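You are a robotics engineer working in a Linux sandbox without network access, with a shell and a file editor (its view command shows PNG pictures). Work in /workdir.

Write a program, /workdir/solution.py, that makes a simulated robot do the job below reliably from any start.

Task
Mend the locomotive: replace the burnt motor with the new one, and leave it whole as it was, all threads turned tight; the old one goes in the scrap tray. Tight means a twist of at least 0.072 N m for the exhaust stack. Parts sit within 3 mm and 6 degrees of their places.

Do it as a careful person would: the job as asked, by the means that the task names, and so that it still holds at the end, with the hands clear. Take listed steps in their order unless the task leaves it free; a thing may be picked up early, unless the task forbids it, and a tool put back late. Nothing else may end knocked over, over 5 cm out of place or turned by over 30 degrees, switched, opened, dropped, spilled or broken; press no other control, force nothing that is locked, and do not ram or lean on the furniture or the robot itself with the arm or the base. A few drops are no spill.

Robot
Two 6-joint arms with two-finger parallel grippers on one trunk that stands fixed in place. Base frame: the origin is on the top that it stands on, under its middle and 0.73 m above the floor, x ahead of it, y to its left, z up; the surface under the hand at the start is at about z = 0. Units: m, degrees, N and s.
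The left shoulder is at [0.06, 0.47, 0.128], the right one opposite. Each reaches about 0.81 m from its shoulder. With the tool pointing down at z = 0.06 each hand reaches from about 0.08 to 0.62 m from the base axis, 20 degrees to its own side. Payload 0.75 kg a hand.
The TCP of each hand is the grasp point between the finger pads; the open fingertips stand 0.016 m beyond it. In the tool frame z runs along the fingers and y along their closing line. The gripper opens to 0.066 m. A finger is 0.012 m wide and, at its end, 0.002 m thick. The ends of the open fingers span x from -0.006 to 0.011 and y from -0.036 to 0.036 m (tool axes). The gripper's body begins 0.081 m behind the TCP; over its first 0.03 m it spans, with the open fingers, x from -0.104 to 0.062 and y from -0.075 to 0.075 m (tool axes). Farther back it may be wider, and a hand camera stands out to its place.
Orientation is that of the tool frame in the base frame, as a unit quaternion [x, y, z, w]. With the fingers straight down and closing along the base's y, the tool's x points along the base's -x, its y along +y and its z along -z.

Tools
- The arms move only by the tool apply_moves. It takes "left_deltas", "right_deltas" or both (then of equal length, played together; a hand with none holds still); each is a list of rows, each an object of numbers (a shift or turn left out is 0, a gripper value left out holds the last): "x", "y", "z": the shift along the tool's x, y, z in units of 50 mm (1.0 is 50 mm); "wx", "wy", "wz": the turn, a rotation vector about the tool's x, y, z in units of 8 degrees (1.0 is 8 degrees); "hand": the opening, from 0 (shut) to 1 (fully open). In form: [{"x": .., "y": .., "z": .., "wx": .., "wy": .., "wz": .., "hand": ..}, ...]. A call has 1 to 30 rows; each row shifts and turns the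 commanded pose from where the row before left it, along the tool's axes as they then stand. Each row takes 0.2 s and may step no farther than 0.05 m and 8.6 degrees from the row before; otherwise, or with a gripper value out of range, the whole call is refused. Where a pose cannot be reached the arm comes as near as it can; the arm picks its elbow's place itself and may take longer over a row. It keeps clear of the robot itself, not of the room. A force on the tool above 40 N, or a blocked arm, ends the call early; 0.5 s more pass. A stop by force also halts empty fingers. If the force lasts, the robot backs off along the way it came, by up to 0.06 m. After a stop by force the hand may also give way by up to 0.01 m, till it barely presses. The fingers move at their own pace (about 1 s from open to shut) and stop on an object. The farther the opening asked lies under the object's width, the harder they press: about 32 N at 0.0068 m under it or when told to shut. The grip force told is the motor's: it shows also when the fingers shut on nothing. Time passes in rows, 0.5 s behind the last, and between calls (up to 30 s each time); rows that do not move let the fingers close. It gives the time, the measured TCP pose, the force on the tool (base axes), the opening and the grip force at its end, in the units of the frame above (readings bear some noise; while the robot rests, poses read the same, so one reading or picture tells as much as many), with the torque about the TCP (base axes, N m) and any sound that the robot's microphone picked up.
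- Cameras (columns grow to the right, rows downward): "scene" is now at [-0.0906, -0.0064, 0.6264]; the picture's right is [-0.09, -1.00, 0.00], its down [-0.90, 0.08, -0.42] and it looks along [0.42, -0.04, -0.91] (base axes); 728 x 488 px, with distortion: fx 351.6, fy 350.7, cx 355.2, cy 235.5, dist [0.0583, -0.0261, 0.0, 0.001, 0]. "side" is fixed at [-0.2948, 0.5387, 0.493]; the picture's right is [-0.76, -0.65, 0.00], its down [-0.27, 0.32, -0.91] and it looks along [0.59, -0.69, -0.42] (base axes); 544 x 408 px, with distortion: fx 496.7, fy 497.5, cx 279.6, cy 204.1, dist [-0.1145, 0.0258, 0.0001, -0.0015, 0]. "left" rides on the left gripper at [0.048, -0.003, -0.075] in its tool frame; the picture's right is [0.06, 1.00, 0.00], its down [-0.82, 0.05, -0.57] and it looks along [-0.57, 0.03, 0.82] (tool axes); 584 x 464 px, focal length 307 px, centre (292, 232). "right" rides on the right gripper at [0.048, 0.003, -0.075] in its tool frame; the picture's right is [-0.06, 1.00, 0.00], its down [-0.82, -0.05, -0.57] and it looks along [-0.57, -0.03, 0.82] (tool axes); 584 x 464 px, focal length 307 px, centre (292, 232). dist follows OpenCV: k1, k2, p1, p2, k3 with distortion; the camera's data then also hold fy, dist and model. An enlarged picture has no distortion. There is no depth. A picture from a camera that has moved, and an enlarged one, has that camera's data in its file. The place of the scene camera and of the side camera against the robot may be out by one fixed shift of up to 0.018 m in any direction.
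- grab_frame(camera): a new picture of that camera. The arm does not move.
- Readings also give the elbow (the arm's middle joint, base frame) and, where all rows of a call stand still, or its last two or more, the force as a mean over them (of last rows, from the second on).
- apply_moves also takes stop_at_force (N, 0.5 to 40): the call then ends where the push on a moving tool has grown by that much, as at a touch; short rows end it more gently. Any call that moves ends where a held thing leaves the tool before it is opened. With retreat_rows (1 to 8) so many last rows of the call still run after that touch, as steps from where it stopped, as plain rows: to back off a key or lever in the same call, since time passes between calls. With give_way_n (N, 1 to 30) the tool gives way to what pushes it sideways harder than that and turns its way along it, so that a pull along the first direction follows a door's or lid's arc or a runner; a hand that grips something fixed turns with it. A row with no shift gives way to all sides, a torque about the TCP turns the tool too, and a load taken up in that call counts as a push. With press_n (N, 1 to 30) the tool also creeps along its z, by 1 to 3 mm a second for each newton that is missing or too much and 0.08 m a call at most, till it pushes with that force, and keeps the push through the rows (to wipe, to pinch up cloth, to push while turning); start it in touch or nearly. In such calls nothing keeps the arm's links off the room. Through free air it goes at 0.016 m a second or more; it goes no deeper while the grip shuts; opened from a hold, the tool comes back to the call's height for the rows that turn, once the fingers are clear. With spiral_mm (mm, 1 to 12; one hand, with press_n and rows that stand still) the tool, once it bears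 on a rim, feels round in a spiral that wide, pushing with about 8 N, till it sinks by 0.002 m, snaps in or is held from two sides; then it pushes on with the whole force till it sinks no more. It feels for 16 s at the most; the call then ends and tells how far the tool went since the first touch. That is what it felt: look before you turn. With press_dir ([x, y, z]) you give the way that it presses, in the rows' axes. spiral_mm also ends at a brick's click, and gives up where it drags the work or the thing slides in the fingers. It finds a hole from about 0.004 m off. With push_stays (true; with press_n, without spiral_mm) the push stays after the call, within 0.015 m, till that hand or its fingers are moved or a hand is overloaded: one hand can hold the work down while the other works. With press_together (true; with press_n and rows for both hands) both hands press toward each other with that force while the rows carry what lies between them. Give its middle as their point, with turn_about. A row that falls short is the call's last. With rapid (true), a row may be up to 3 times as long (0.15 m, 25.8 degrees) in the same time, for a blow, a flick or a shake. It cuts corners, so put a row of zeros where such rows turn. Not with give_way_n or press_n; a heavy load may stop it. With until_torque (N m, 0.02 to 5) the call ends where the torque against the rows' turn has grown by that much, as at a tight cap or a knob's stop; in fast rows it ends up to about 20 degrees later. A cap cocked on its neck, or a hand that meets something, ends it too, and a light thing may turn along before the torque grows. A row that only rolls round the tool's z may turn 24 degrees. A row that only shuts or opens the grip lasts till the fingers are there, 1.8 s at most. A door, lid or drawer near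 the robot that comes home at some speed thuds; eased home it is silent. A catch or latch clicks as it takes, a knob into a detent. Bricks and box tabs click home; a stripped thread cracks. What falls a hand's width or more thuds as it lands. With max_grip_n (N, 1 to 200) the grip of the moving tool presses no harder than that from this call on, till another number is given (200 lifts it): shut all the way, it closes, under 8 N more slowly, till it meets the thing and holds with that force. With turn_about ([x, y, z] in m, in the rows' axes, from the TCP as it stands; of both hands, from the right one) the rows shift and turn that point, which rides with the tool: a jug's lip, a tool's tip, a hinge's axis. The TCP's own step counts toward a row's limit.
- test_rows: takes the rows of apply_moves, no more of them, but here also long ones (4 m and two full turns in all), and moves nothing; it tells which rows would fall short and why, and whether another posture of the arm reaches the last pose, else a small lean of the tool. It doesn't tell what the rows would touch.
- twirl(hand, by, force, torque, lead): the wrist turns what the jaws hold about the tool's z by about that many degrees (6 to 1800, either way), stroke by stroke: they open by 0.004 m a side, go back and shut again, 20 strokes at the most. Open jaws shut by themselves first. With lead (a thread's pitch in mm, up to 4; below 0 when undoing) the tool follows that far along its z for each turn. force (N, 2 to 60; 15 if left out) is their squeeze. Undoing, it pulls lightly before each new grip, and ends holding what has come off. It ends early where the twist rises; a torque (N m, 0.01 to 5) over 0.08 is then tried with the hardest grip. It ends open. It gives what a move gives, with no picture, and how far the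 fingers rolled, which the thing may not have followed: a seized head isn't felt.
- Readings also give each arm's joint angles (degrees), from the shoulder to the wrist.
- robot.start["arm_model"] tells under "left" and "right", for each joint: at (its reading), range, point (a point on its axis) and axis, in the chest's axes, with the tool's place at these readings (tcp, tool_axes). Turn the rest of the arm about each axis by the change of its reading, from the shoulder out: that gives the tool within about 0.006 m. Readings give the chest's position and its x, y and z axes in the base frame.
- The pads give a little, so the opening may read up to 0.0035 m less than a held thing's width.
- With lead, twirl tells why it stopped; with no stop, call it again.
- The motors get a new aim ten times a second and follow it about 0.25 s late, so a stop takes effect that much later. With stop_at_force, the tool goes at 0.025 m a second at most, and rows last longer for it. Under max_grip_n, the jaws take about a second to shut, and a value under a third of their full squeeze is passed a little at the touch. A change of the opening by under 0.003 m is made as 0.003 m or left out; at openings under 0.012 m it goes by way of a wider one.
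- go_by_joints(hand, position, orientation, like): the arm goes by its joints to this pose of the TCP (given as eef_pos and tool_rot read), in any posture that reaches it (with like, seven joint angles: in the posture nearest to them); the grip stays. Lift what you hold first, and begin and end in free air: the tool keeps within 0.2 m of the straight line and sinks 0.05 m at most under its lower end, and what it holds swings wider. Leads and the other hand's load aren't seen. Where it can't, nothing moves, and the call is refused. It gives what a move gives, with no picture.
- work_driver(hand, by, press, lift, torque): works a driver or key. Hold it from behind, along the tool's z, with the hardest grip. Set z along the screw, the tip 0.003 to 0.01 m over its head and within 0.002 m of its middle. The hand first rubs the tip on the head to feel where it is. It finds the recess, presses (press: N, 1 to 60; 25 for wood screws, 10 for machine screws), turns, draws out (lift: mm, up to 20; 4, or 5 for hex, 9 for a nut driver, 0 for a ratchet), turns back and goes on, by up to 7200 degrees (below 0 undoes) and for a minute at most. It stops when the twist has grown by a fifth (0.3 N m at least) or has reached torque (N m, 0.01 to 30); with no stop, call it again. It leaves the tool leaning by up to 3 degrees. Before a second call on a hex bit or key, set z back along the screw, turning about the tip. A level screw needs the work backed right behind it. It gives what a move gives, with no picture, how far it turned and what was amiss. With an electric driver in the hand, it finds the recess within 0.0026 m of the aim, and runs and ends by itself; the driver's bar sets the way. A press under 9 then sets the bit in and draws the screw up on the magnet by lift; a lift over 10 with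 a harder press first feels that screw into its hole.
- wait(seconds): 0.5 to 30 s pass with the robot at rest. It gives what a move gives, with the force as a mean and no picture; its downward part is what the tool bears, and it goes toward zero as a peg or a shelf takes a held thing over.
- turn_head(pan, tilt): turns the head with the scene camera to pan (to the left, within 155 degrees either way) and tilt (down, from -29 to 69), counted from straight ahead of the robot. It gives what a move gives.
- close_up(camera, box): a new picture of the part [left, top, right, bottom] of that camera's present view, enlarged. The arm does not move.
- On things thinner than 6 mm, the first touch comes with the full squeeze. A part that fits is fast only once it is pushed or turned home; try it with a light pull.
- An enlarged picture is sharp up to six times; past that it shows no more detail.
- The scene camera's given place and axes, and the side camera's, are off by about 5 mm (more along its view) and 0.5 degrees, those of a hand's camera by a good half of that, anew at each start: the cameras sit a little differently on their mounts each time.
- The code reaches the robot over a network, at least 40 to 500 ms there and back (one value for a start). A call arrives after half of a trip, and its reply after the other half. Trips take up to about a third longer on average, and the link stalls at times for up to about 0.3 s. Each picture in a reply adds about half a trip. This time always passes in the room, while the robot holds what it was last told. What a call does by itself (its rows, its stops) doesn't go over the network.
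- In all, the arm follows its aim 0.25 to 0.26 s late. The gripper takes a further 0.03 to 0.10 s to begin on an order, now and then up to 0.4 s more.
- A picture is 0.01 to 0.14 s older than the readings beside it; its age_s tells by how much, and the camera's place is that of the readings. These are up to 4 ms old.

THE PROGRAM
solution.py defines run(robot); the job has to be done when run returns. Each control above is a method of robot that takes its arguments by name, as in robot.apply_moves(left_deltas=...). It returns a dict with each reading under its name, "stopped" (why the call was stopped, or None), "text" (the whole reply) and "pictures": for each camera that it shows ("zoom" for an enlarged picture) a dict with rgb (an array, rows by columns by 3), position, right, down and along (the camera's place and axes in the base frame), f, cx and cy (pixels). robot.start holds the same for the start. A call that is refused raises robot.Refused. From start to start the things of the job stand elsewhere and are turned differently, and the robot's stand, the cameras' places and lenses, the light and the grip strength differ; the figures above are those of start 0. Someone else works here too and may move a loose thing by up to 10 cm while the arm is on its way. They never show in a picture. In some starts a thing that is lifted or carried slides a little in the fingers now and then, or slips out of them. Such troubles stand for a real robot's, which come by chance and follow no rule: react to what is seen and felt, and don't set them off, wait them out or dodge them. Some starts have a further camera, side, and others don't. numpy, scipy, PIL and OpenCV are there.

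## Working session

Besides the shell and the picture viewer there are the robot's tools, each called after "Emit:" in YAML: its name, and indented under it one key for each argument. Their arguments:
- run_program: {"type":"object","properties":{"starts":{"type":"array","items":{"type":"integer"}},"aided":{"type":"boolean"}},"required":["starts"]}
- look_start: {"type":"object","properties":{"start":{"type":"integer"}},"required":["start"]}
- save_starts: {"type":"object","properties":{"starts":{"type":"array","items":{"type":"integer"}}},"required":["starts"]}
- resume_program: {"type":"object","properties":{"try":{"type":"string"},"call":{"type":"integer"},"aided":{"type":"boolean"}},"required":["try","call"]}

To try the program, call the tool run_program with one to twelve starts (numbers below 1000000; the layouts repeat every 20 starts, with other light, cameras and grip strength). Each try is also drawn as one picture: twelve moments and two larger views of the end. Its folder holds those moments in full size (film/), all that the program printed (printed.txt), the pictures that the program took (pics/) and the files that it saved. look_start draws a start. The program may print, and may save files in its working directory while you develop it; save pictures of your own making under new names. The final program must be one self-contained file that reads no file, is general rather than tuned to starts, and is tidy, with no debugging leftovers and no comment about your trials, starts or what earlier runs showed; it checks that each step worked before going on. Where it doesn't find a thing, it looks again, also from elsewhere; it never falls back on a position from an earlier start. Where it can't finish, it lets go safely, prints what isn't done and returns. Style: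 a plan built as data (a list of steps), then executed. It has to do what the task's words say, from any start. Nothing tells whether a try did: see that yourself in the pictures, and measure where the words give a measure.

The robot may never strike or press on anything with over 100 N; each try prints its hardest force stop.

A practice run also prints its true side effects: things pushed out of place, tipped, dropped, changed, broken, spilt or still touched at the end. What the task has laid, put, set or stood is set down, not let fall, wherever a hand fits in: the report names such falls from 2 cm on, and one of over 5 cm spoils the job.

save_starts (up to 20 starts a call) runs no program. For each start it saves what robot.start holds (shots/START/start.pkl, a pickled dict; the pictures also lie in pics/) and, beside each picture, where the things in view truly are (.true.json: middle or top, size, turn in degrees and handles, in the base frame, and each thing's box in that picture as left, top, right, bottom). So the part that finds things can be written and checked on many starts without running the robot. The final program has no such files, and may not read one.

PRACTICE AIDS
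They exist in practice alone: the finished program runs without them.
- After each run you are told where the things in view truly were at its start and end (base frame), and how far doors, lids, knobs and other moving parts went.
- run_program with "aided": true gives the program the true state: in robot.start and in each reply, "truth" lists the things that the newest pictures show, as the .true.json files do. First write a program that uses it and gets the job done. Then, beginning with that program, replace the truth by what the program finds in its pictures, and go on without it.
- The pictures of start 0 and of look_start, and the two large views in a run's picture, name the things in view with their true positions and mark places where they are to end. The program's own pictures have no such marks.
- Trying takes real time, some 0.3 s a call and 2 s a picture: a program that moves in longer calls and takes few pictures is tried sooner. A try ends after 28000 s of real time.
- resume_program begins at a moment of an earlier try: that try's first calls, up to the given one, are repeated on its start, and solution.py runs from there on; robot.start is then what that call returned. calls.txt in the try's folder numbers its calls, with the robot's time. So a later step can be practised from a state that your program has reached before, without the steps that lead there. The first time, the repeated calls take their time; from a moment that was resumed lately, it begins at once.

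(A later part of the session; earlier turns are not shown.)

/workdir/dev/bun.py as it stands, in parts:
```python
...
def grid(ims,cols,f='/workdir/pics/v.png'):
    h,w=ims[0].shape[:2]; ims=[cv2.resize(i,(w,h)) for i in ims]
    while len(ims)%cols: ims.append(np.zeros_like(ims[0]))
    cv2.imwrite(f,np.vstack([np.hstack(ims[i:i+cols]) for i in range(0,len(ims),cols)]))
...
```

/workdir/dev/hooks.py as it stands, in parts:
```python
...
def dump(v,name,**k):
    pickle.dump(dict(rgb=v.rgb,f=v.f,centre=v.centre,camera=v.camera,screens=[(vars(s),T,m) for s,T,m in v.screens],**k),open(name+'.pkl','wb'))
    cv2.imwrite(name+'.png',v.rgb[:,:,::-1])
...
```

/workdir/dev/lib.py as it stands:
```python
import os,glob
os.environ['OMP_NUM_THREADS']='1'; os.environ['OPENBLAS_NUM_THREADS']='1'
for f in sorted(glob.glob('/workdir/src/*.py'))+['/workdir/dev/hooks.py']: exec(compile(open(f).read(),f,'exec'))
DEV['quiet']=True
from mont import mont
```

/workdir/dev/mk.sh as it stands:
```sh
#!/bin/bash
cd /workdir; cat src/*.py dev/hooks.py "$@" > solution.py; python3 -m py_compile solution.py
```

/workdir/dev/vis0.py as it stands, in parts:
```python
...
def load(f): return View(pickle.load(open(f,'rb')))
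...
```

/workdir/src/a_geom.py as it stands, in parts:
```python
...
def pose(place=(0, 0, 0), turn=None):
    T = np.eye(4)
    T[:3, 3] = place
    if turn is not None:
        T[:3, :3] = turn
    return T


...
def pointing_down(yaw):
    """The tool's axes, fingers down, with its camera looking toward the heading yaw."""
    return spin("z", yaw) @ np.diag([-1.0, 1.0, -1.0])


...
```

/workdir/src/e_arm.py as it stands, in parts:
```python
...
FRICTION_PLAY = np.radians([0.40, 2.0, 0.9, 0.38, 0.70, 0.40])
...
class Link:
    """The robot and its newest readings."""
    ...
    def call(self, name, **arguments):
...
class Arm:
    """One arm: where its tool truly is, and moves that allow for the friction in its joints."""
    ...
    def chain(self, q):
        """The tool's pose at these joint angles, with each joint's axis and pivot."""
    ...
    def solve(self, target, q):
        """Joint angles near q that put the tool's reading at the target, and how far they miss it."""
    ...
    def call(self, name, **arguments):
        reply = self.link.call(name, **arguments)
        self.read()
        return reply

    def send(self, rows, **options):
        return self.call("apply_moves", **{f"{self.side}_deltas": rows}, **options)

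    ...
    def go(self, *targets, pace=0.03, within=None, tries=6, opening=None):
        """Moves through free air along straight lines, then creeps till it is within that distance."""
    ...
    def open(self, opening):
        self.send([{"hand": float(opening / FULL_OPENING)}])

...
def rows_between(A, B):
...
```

View /workdir/pics/v.png

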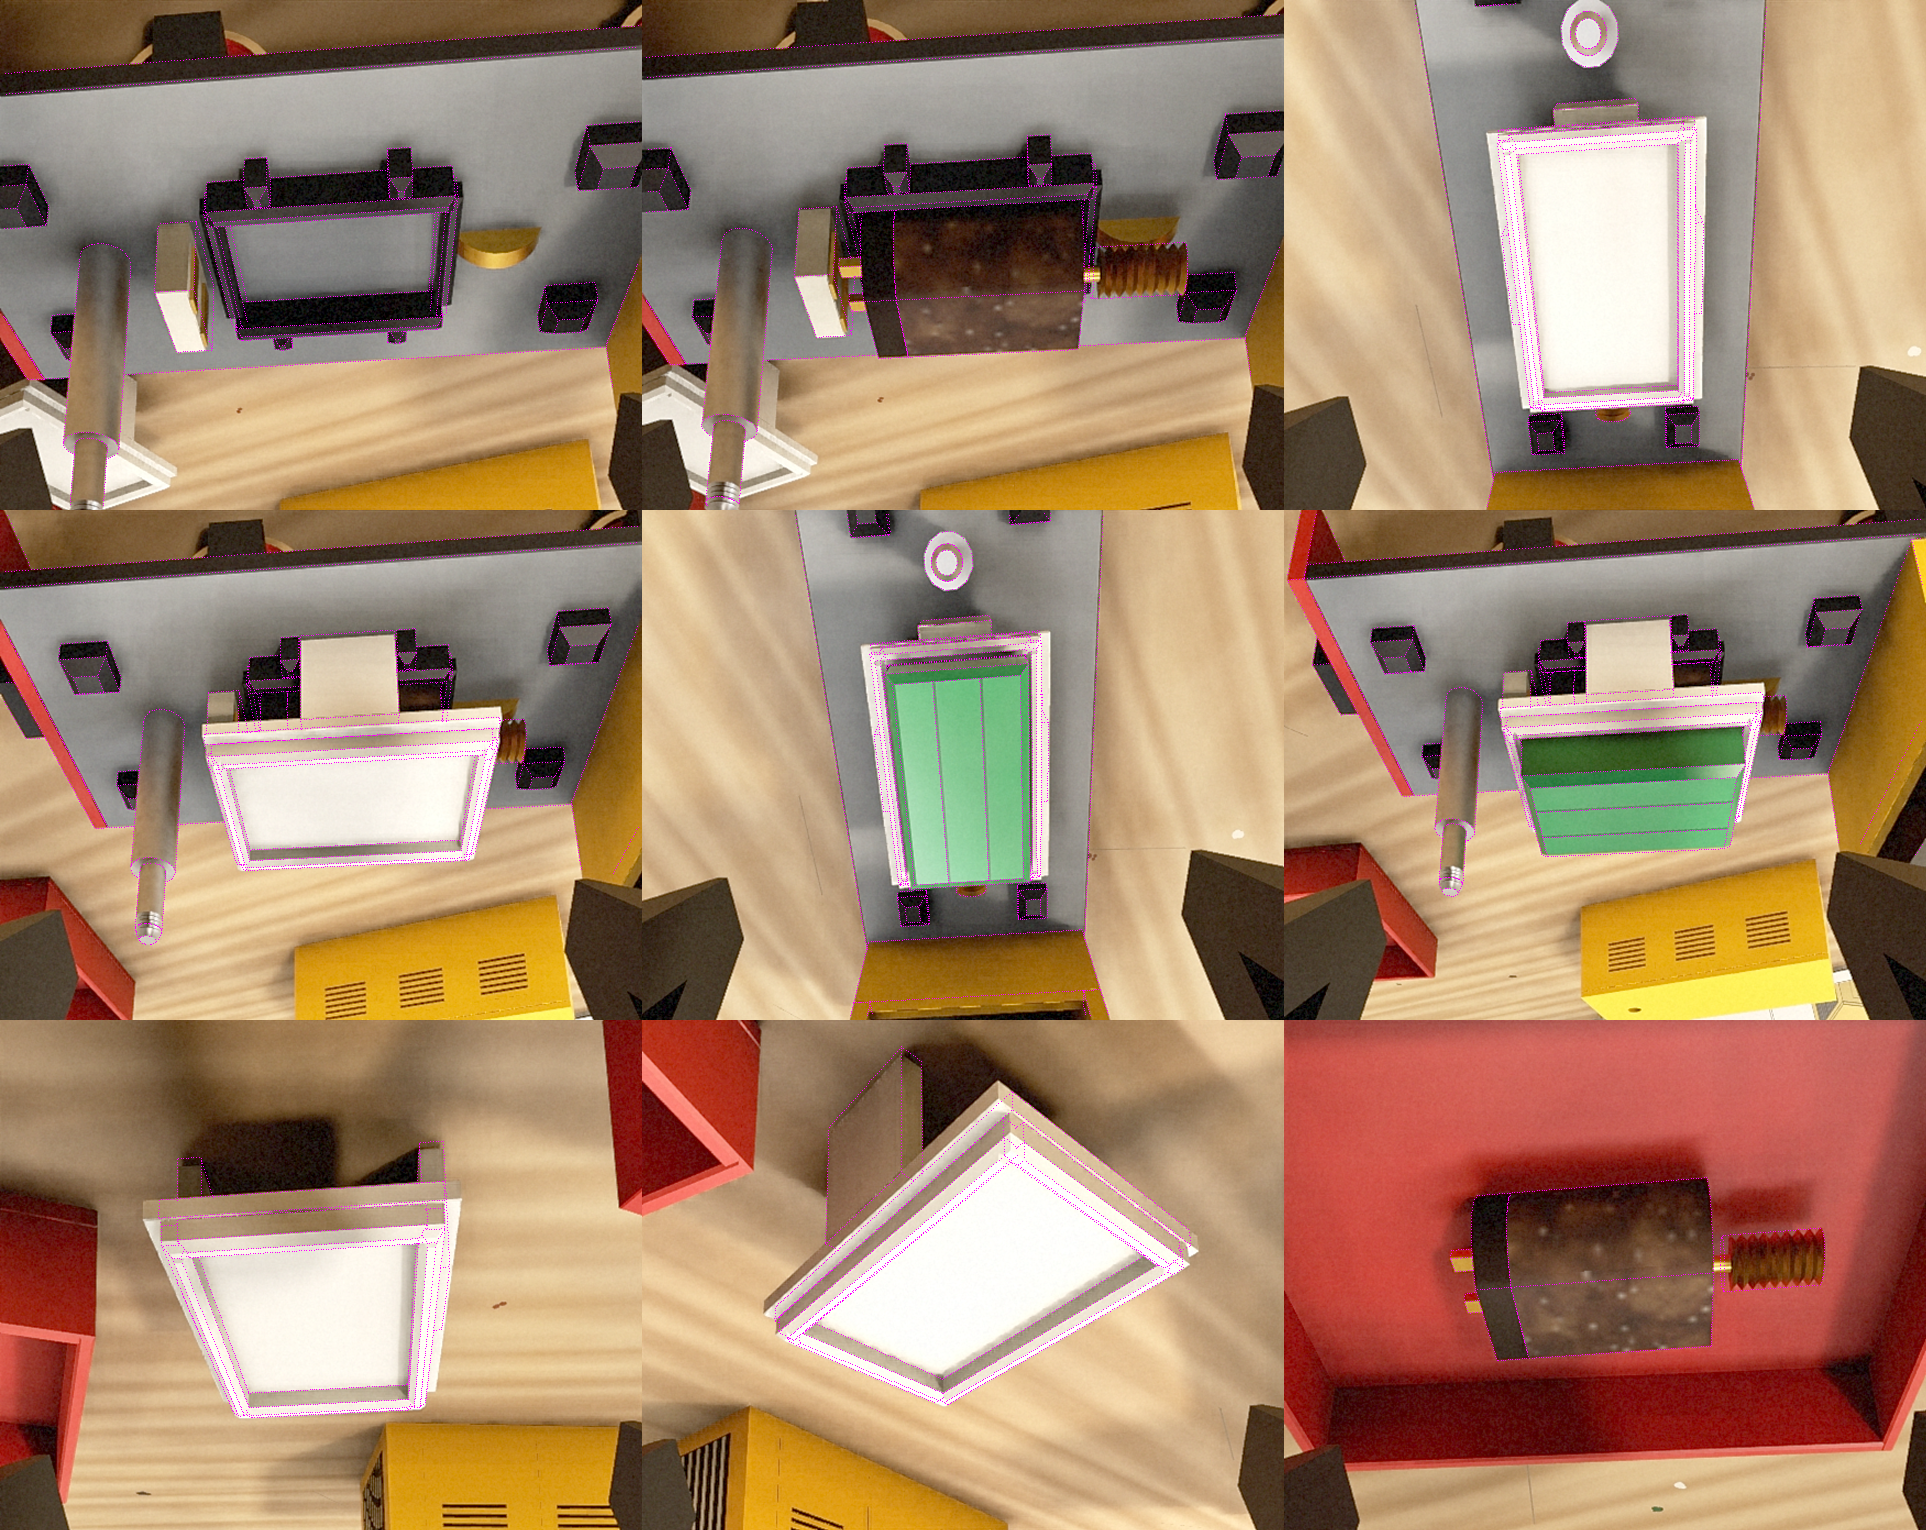

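```bash
cd /workdir; cat > dev/x7.py <<'E'
def tau(a):
    T,axes,piv=a.chain(a.q); J=np.c_[np.cross(axes,T[:3,3]-piv),axes]
    F=a.link.reading.get(a.side+'_mean force',a['ft_force'])
    return J@np.r_[F,a['torque']]
def run(robot):
    link=Link(robot); a=Arm(link,'right'); L=Arm(link,'left'); rec=[]
    L.go(pose([0.3,0.35,0.28],pointing_down(0)))
    a.go(pose([0.25,-0.1,0.2],pointing_down(60)))
    def cmd(dq,n=1,rest=0,tag=''):
        rows=[]
        for k in range(n):
            rows+=rows_between(a.chain(a.aim)[0],a.chain(a.aim+dq/n)[0]); a.aim=a.aim+dq/n
        a.send(rows+[{'x':0.0}]*rest); rec.append((tag,link.reading['time_s'],a.aim.copy(),a.q.copy(),tau(a),a['joint angles']))
    def wait(s,tag):
        a.call('wait',seconds=s); rec.append((tag,link.reading['time_s'],a.aim.copy(),a.q.copy(),tau(a),a['joint angles']))
    for s in (0.5,1,2,4,8,16,30): wait(s,'creep')
    for j in range(6):
        e=np.eye(6)[j]*FRICTION_PLAY[j]/5
        for sg,n in ((1,8),(-1,14),(1,10)):
            for k in range(n): cmd(e*sg,tag=f'j{j}')
        for s in (1,4,10): wait(s,f'c{j}')
    pickle.dump(rec,open('rec.pkl','wb'))
E
dev/mk.sh dev/xlib.py dev/x7.py
```

```text
(no output)
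```

Emit:
run_program:
  starts: [12,7]

```text
start 12: the program ran to its end; ended at 338 s after 219 calls; force stops 0; side effects: none; picture: runs/015_start12/film.png
truly, at the start (base frame, m): diesel locomotive middle [0.234, -0.039, 0.056], turned -114.0 degrees; new motor middle [0.306, 0.227, 0.017], turned -90.0 degrees; engine bonnet middle [0.223, -0.063, 0.065], turned -114.0 degrees; exhaust stack middle [0.206, -0.101, 0.11], turned -114.0 degrees; scrap tray top [0.294, -0.304, 0.004], turned -112.0 degrees; scrap tray middle [0.294, -0.304, 0.013], turned -112.0 degrees; motor rest middle [0.306, 0.22, 0.005], turned -90.0 degrees; locomotive leaflet middle [0.624, -0.107, 0.133], turned -88.0 degrees
truly, at the end (base frame, m): diesel locomotive middle [0.234, -0.039, 0.056], turned -114.0 degrees; new motor middle [0.306, 0.227, 0.017], turned -90.0 degrees; engine bonnet middle [0.223, -0.063, 0.065], turned -114.0 degrees; exhaust stack middle [0.206, -0.101, 0.11], turned -114.0 degrees; scrap tray top [0.294, -0.304, 0.004], turned -112.0 degrees; scrap tray middle [0.294, -0.304, 0.013], turned -112.0 degrees; motor rest middle [0.306, 0.22, 0.005], turned -90.0 degrees; locomotive leaflet middle [0.624, -0.107, 0.133], turned -88.0 degrees

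start 7: the program ran to its end; ended at 382 s after 219 calls; force stops 0; side effects: none; picture: runs/015_start7/film.png
truly, at the start (base frame, m): diesel locomotive middle [0.221, -0.056, 0.056], turned -119.0 degrees; new motor middle [0.206, 0.227, 0.017], turned -90.0 degrees; engine bonnet middle [0.209, -0.079, 0.065], turned -119.0 degrees; exhaust stack middle [0.188, -0.115, 0.11], turned -119.0 degrees; scrap tray top [0.259, -0.351, 0.004], turned -89.0 degrees; scrap tray middle [0.259, -0.351, 0.013], turned -89.0 degrees; motor rest middle [0.206, 0.22, 0.005], turned -90.0 degrees
truly, at the end (base frame, m): diesel locomotive middle [0.221, -0.056, 0.056], turned -119.0 degrees; new motor middle [0.206, 0.227, 0.017], turned -90.0 degrees; engine bonnet middle [0.209, -0.079, 0.065], turned -119.0 degrees; exhaust stack middle [0.188, -0.115, 0.11], turned -119.0 degrees; scrap tray top [0.259, -0.351, 0.004], turned -89.0 degrees; locomotive leaflet middle [0.483, -0.008, 0.133], turned -92.0 degrees; scrap tray middle [0.259, -0.351, 0.013], turned -89.0 degrees; motor rest middle [0.206, 0.22, 0.005], turned -90.0 degrees
```

```bash
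cd /workdir/dev; cat > plot.py <<'E'
import numpy as np, cv2
def plot(series,title='',size=(400,300)):
    W,H=size; im=np.full((H,W,3),255,np.uint8); allp=np.vstack([np.c_[x,y] for x,y in series]); lo,hi=allp.min(0),allp.max(0); hi=np.maximum(hi,lo+1e-6)
    for k,(x,y) in enumerate(series):
        p=((np.c_[x,y]-lo)/(hi-lo)*[W-30,-(H-50)]+[15,H-15]).astype(np.int32); c=[(200,0,0),(0,0,200),(0,150,0),(0,0,0),(200,0,200),(0,150,200)][k%6]
        cv2.polylines(im,[p],False,c,1)
        for q in p: cv2.circle(im,tuple(map(int,q)),2,c,-1)
    cv2.putText(im,f'{title} x[{lo[0]:.2f},{hi[0]:.2f}] y[{lo[1]:.2f},{hi[1]:.2f}]',(3,14),0,0.4,(0,0,0)); cv2.rectangle(im,(0,0),(W-1,H-1),(128,128,128)); return im
E
cat > t16.py <<'E'
from bun import *
from plot import plot
ims=[]
for s in (12,7):
    rec=pickle.load(open(f'../runs/015_start{s}/rec.pkl','rb'))
    for r in rec:
        if r[0] in('creep','c1','c2'): print(r[0],r[1],np.degrees(r[2]-r[3]),r[4])
    for kind in (0,1):
      for j in range(6):
        R=[r for r in rec if r[0] in(f'j{j}',f'c{j}')]; A=np.degrees([r[2][j] for r in R]); Q=np.degrees([r[3][j] for r in R]); T=np.array([r[4][j] for r in R])
        ims.append(plot([(A-A[0],Q-A[0])] if kind==0 else [(A-Q,T)],f's{s} j{j} '+('q(aim)','tau(lag)')[kind],(330,280)))
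grid(ims,6)
E
python3 t16.py
```

```text
creep 6.7 [ 0.19  0.14 -0.01  0.17 -0.59 -0.36] [-0.06  0.49  2.83 -0.02  2.09 -0.  ]
creep 8.3 [ 0.14  0.18 -0.05  0.2  -0.34 -0.35] [-0.17  0.07  1.66  0.02  1.42  0.05]
creep 10.9 [ 0.13  0.13 -0.01  0.2  -0.32 -0.37] [-0.22 -0.17  0.95 -0.08  0.98  0.02]
creep 15.6 [ 0.09  0.03  0.04  0.2  -0.28 -0.4 ] [-0.19 -0.29  0.68 -0.06  0.81  0.06]
creep 24.2 [ 0.06  0.01 -0.01  0.2  -0.22 -0.34] [-0.12 -0.29  0.48 -0.05  0.59  0.02]
creep 40.9 [ 0.03 -0.16  0.09  0.19 -0.15 -0.37] [-0.05 -0.1   0.57 -0.01  0.47  0.02]
creep 71.5 [-0.07 -0.3   0.1   0.29 -0.08 -0.38] [ 0.01 -0.04  0.28 -0.01  0.26 -0.01]
c1 144.8 [-0.13  0.53 -0.06  0.2   0.09 -0.18] [-0.   -0.88 -0.29 -0.    0.51  0.01]
c1 149.4 [-0.12  0.4   0.01  0.24 -0.01 -0.18] [ 0.01 -0.75 -0.13 -0.01  0.48  0.01]
c1 160.1 [-0.08  0.32 -0.21  0.17  0.2  -0.13] [ 0.09 -0.45  0.24  0.01  0.52 -0.02]
c2 189.6 [-0.08 -0.14  0.41  0.18 -0.07 -0.13] [ 0.04 -1.02 -1.5   0.   -0.51  0.04]
c2 194.2 [-0.1  -0.27  0.36  0.22 -0.05 -0.15] [ 0.07 -0.78 -0.98  0.01 -0.25  0.03]
c2 204.8 [-0.08 -0.21  0.12  0.15  0.04 -0.13] [ 0.02 -0.39 -0.51 -0.05 -0.12  0.01]
creep 7.4 [ 0.16 -0.01 -0.11  0.42 -0.21 -0.17] [-0.19  1.06  3.32 -0.13  1.94  0.03]
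creep 9.2 [ 0.21  0.06 -0.15  0.39 -0.08 -0.12] [-0.05  0.61  2.84 -0.07  1.83  0.02]
creep 12.1 [ 0.19 -0.02 -0.    0.39 -0.15 -0.13] [ 0.06  0.52  2.38 -0.02  1.57 -0.01]
creep 16.9 [ 0.16 -0.13  0.15  0.39 -0.19 -0.17] [-0.01  0.22  1.69 -0.04  1.16  0.04]
creep 25.8 [ 0.15 -0.24  0.25  0.39 -0.18 -0.17] [-0.02 -0.05  1.   -0.04  0.78  0.03]
creep 42.6 [ 0.19 -0.48  0.41  0.26 -0.3  -0.13] [ 0.02 -0.09  0.53 -0.01  0.45 -0.01]
creep 73.5 [ 0.17 -0.5   0.21  0.26 -0.08 -0.15] [ 0.01 -0.1   0.25  0.03  0.25  0.01]
c1 160.7 [-0.08  0.09  0.01  0.53 -0.13 -0.33] [ 0.06  0.09  1.73  0.03  1.15 -0.01]
c1 165.5 [-0.02 -0.01  0.11  0.47 -0.23 -0.26] [-0.01 -0.04  1.34  0.02  0.91  0.01]
c1 176.4 [-0.01 -0.21  0.24  0.5  -0.32 -0.36] [ 0.09 -0.12  0.88  0.09  0.68 -0.01]
c2 211.9 [-0.12 -0.53  0.31  0.4  -0.12 -0.47] [ 0.19 -0.81 -1.76  0.04 -0.73  0.02]
c2 216.8 [ 0.03 -0.5   0.2   0.25 -0.07 -0.31] [ 0.07 -0.67 -1.31 -0.01 -0.52  0.03]
c2 227.7 [-0.01 -0.54  0.25  0.45 -0.2  -0.21] [-0.   -0.09  0.04 -0.08 -0.08 -0.01]
```

View /workdir/pics/v.png

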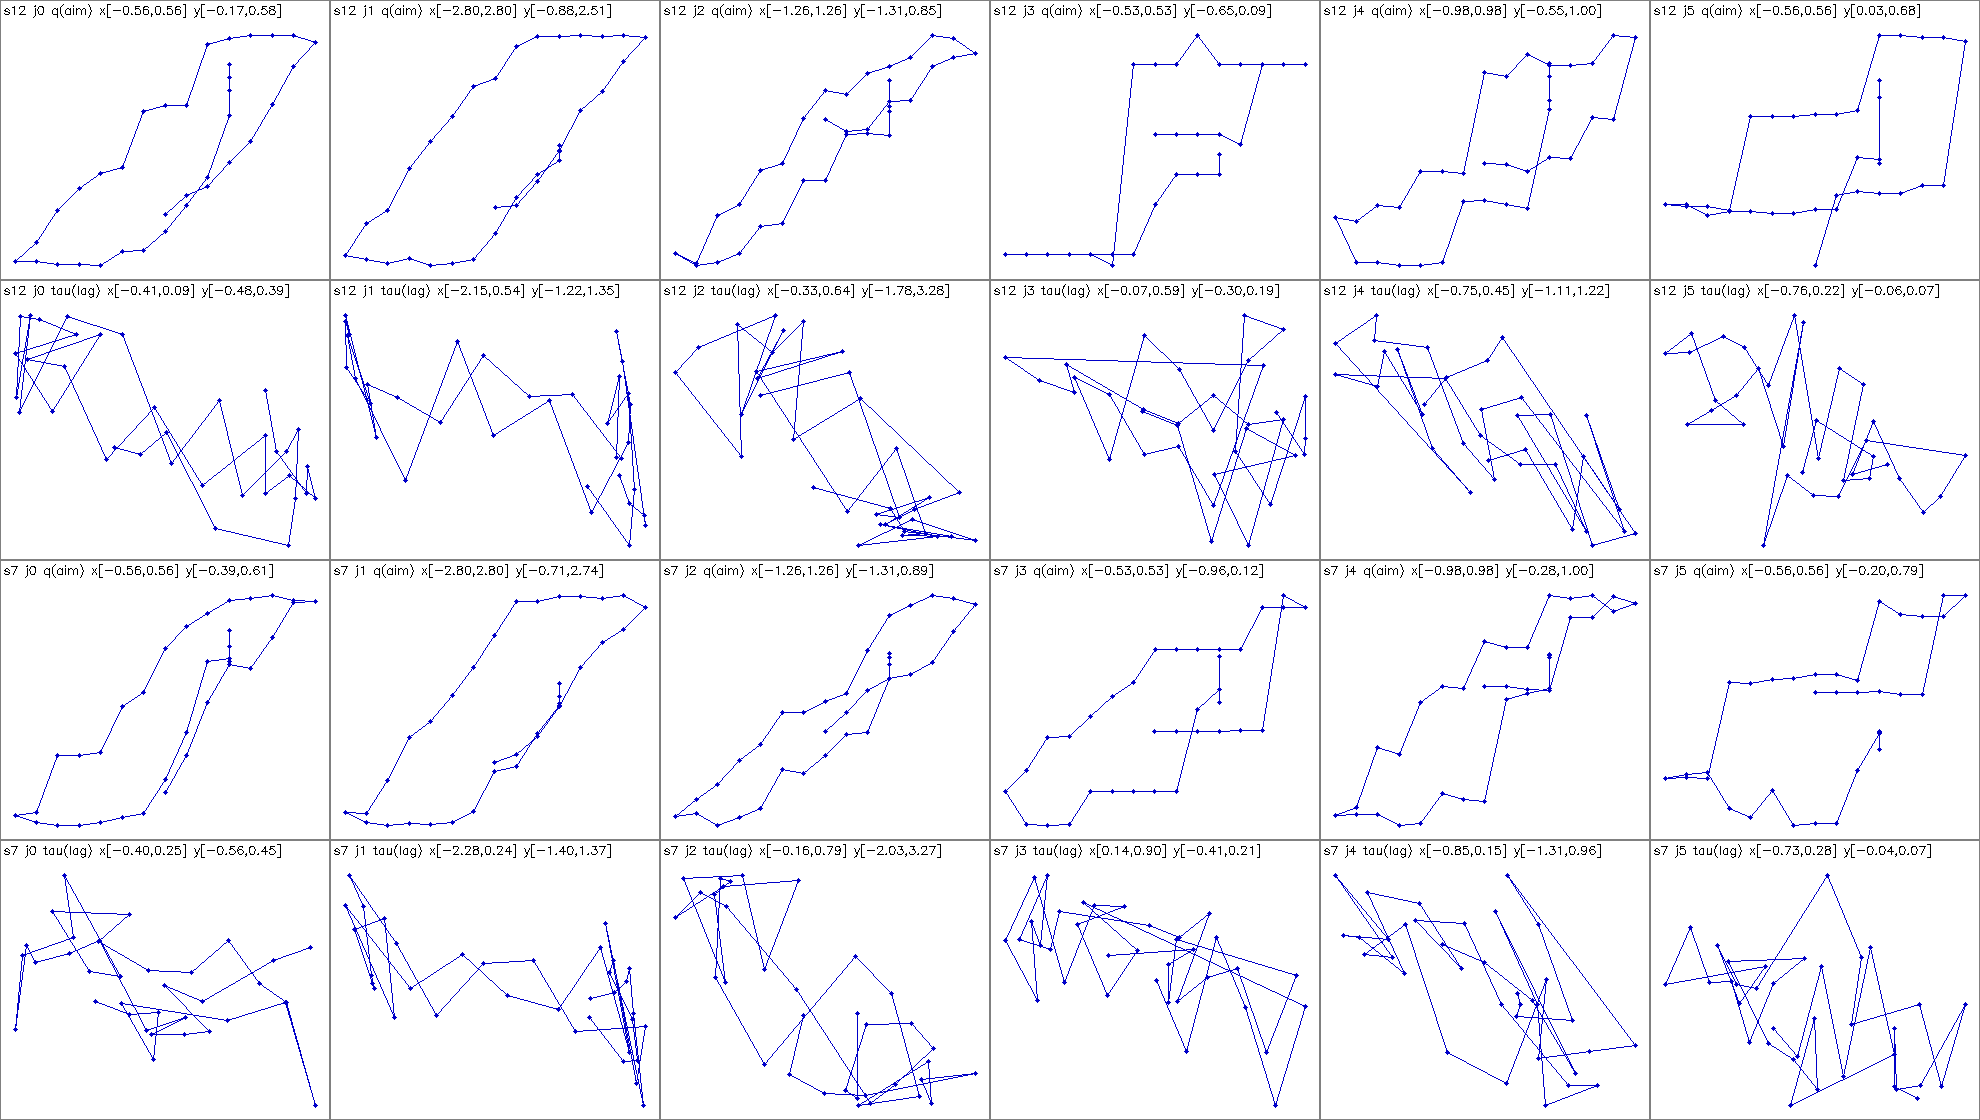

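```bash
cd /workdir/dev; cat > t17.py <<'E'
from bun import *
from plot import plot
ims=[]
for s in (12,7):
    class R: 
        start=pickle.load(open(f'/workdir/shots/{s}/start.pkl','rb')); Refused=Exception
    a=Arm(Link(R),'right')
    rec=pickle.load(open(f'../runs/015_start{s}/rec.pkl','rb'))
    W=[];Lg=[];Tj=[]
    for r in rec:
        T,axes,piv=a.chain(r[3]); J=np.c_[np.cross(axes,T[:3,3]-piv),axes]; w=np.linalg.solve(J,r[4]); W.append(w); Lg.append(np.degrees(r[2]-r[3]))
    W=np.array(W);Lg=np.array(Lg)
    X=np.c_[Lg,np.ones(len(Lg))]; C=np.linalg.lstsq(X,W,rcond=None)[0]
    print(C, (W-X@C).std(0)); print(J)
    print('tau3 per deg', C[:6,:3]@J[:,:3].T); print('axes',C[:6,3:]@J[:,3:].T)
    for j in range(6):
        I=[i for i,r in enumerate(rec) if r[0] in(f'j{j}',f'c{j}')]
        ims.append(plot([(Lg[I,j],W[I,:3]@J[j,:3])],f's{s} j{j} F',(330,280)))
    for j in range(6):
        I=[i for i,r in enumerate(rec) if r[0] in(f'j{j}',f'c{j}')]
        ims.append(plot([(Lg[I,j],W[I,3:]@J[j,3:])],f's{s} j{j} Tq',(330,280)))
grid(ims,6)
E
python3 t17.py
```

```text
[[ 2.24 -0.19  1.58 -0.18  0.02 -0.01]
 [-2.3  -4.7   0.42  0.    0.   -0.  ]
 [ 3.73  6.04  4.93  0.16 -0.11 -0.01]
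 [-1.93 -6.52 -3.52  0.28 -0.2   0.04]
 [ 4.55  7.45  3.67  0.23 -0.12  0.01]
 [ 0.9   2.    1.94 -0.22 -0.01  0.05]
 [-0.07 -0.05  1.44 -0.16  0.08 -0.01]] [1.22 2.24 1.55 0.13 0.08 0.02]
[[-0.37  0.19  0.    0.    0.    1.  ]
 [ 0.02  0.04 -0.42 -0.9   0.44  0.  ]
 [-0.1  -0.2  -0.29 -0.9   0.44  0.  ]
 [-0.18  0.09  0.    0.44  0.89 -0.09]
 [-0.09 -0.18  0.01 -0.9   0.44  0.  ]
 [ 0.   -0.   -0.   -0.03 -0.06 -1.  ]]
tau3 per deg [[-0.88 -0.62 -0.64 -0.42 -0.14  0.  ]
 [-0.01 -0.44  1.06 -0.    1.05 -0.  ]
 [-0.28 -1.71 -3.01 -0.13 -1.35  0.  ]
 [-0.49  1.13  2.52 -0.23  1.29 -0.  ]
 [-0.32 -1.1  -3.02 -0.15 -1.69  0.  ]
 [ 0.03 -0.7  -1.05  0.02 -0.41  0.  ]]
axes [[-0.01  0.17  0.17 -0.06  0.17  0.01]
 [-0.   -0.   -0.    0.   -0.    0.  ]
 [-0.01 -0.19 -0.19 -0.03 -0.19  0.01]
 [ 0.04 -0.34 -0.34 -0.06 -0.34 -0.04]
 [ 0.01 -0.26 -0.26 -0.01 -0.26 -0.01]
 [ 0.05  0.19  0.19 -0.11  0.19 -0.04]]
[[-0.16 -2.67 -1.05  0.04 -0.11  0.02]
 [-2.73 -5.09  0.11  0.01  0.   -0.  ]
 [ 4.8  10.14  6.8  -0.06  0.    0.01]
 [ 0.49 -1.24 -0.28  0.16 -0.1   0.04]
 [ 6.5  13.39  6.59 -0.05  0.01 -0.01]
 [-0.97 -1.75 -1.6   0.17 -0.07  0.01]
 [-2.01 -2.99 -0.55 -0.01 -0.   -0.02]] [1.22 2.21 1.5  0.12 0.09 0.02]
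[[-0.37  0.19  0.    0.    0.    1.  ]
 [ 0.02  0.04 -0.42 -0.89  0.45  0.  ]
 [-0.1  -0.2  -0.28 -0.89  0.45  0.  ]
 [-0.18  0.09 -0.    0.45  0.89 -0.09]
 [-0.09 -0.18  0.01 -0.89  0.45 -0.  ]
 [ 0.    0.   -0.   -0.03 -0.06 -1.  ]]
tau3 per deg [[-0.44  0.32  0.86 -0.21  0.48 -0.  ]
 [ 0.07 -0.32  1.28  0.03  1.15 -0.  ]
 [ 0.11 -2.3  -4.49  0.05 -2.14  0.  ]
 [-0.41  0.07  0.28 -0.2   0.17  0.  ]
 [ 0.09 -2.04 -5.26  0.03 -2.88  0.  ]
 [ 0.03  0.57  0.91  0.02  0.38 -0.  ]]
axes [[ 0.02 -0.08 -0.08 -0.08 -0.08 -0.02]
 [-0.   -0.01 -0.01  0.01 -0.01  0.  ]
 [ 0.01  0.06  0.06 -0.03  0.06 -0.01]
 [ 0.04 -0.19 -0.19 -0.02 -0.19 -0.04]
 [-0.01  0.05  0.05 -0.01  0.05  0.01]
 [ 0.01 -0.18 -0.18  0.01 -0.18 -0.01]]
```

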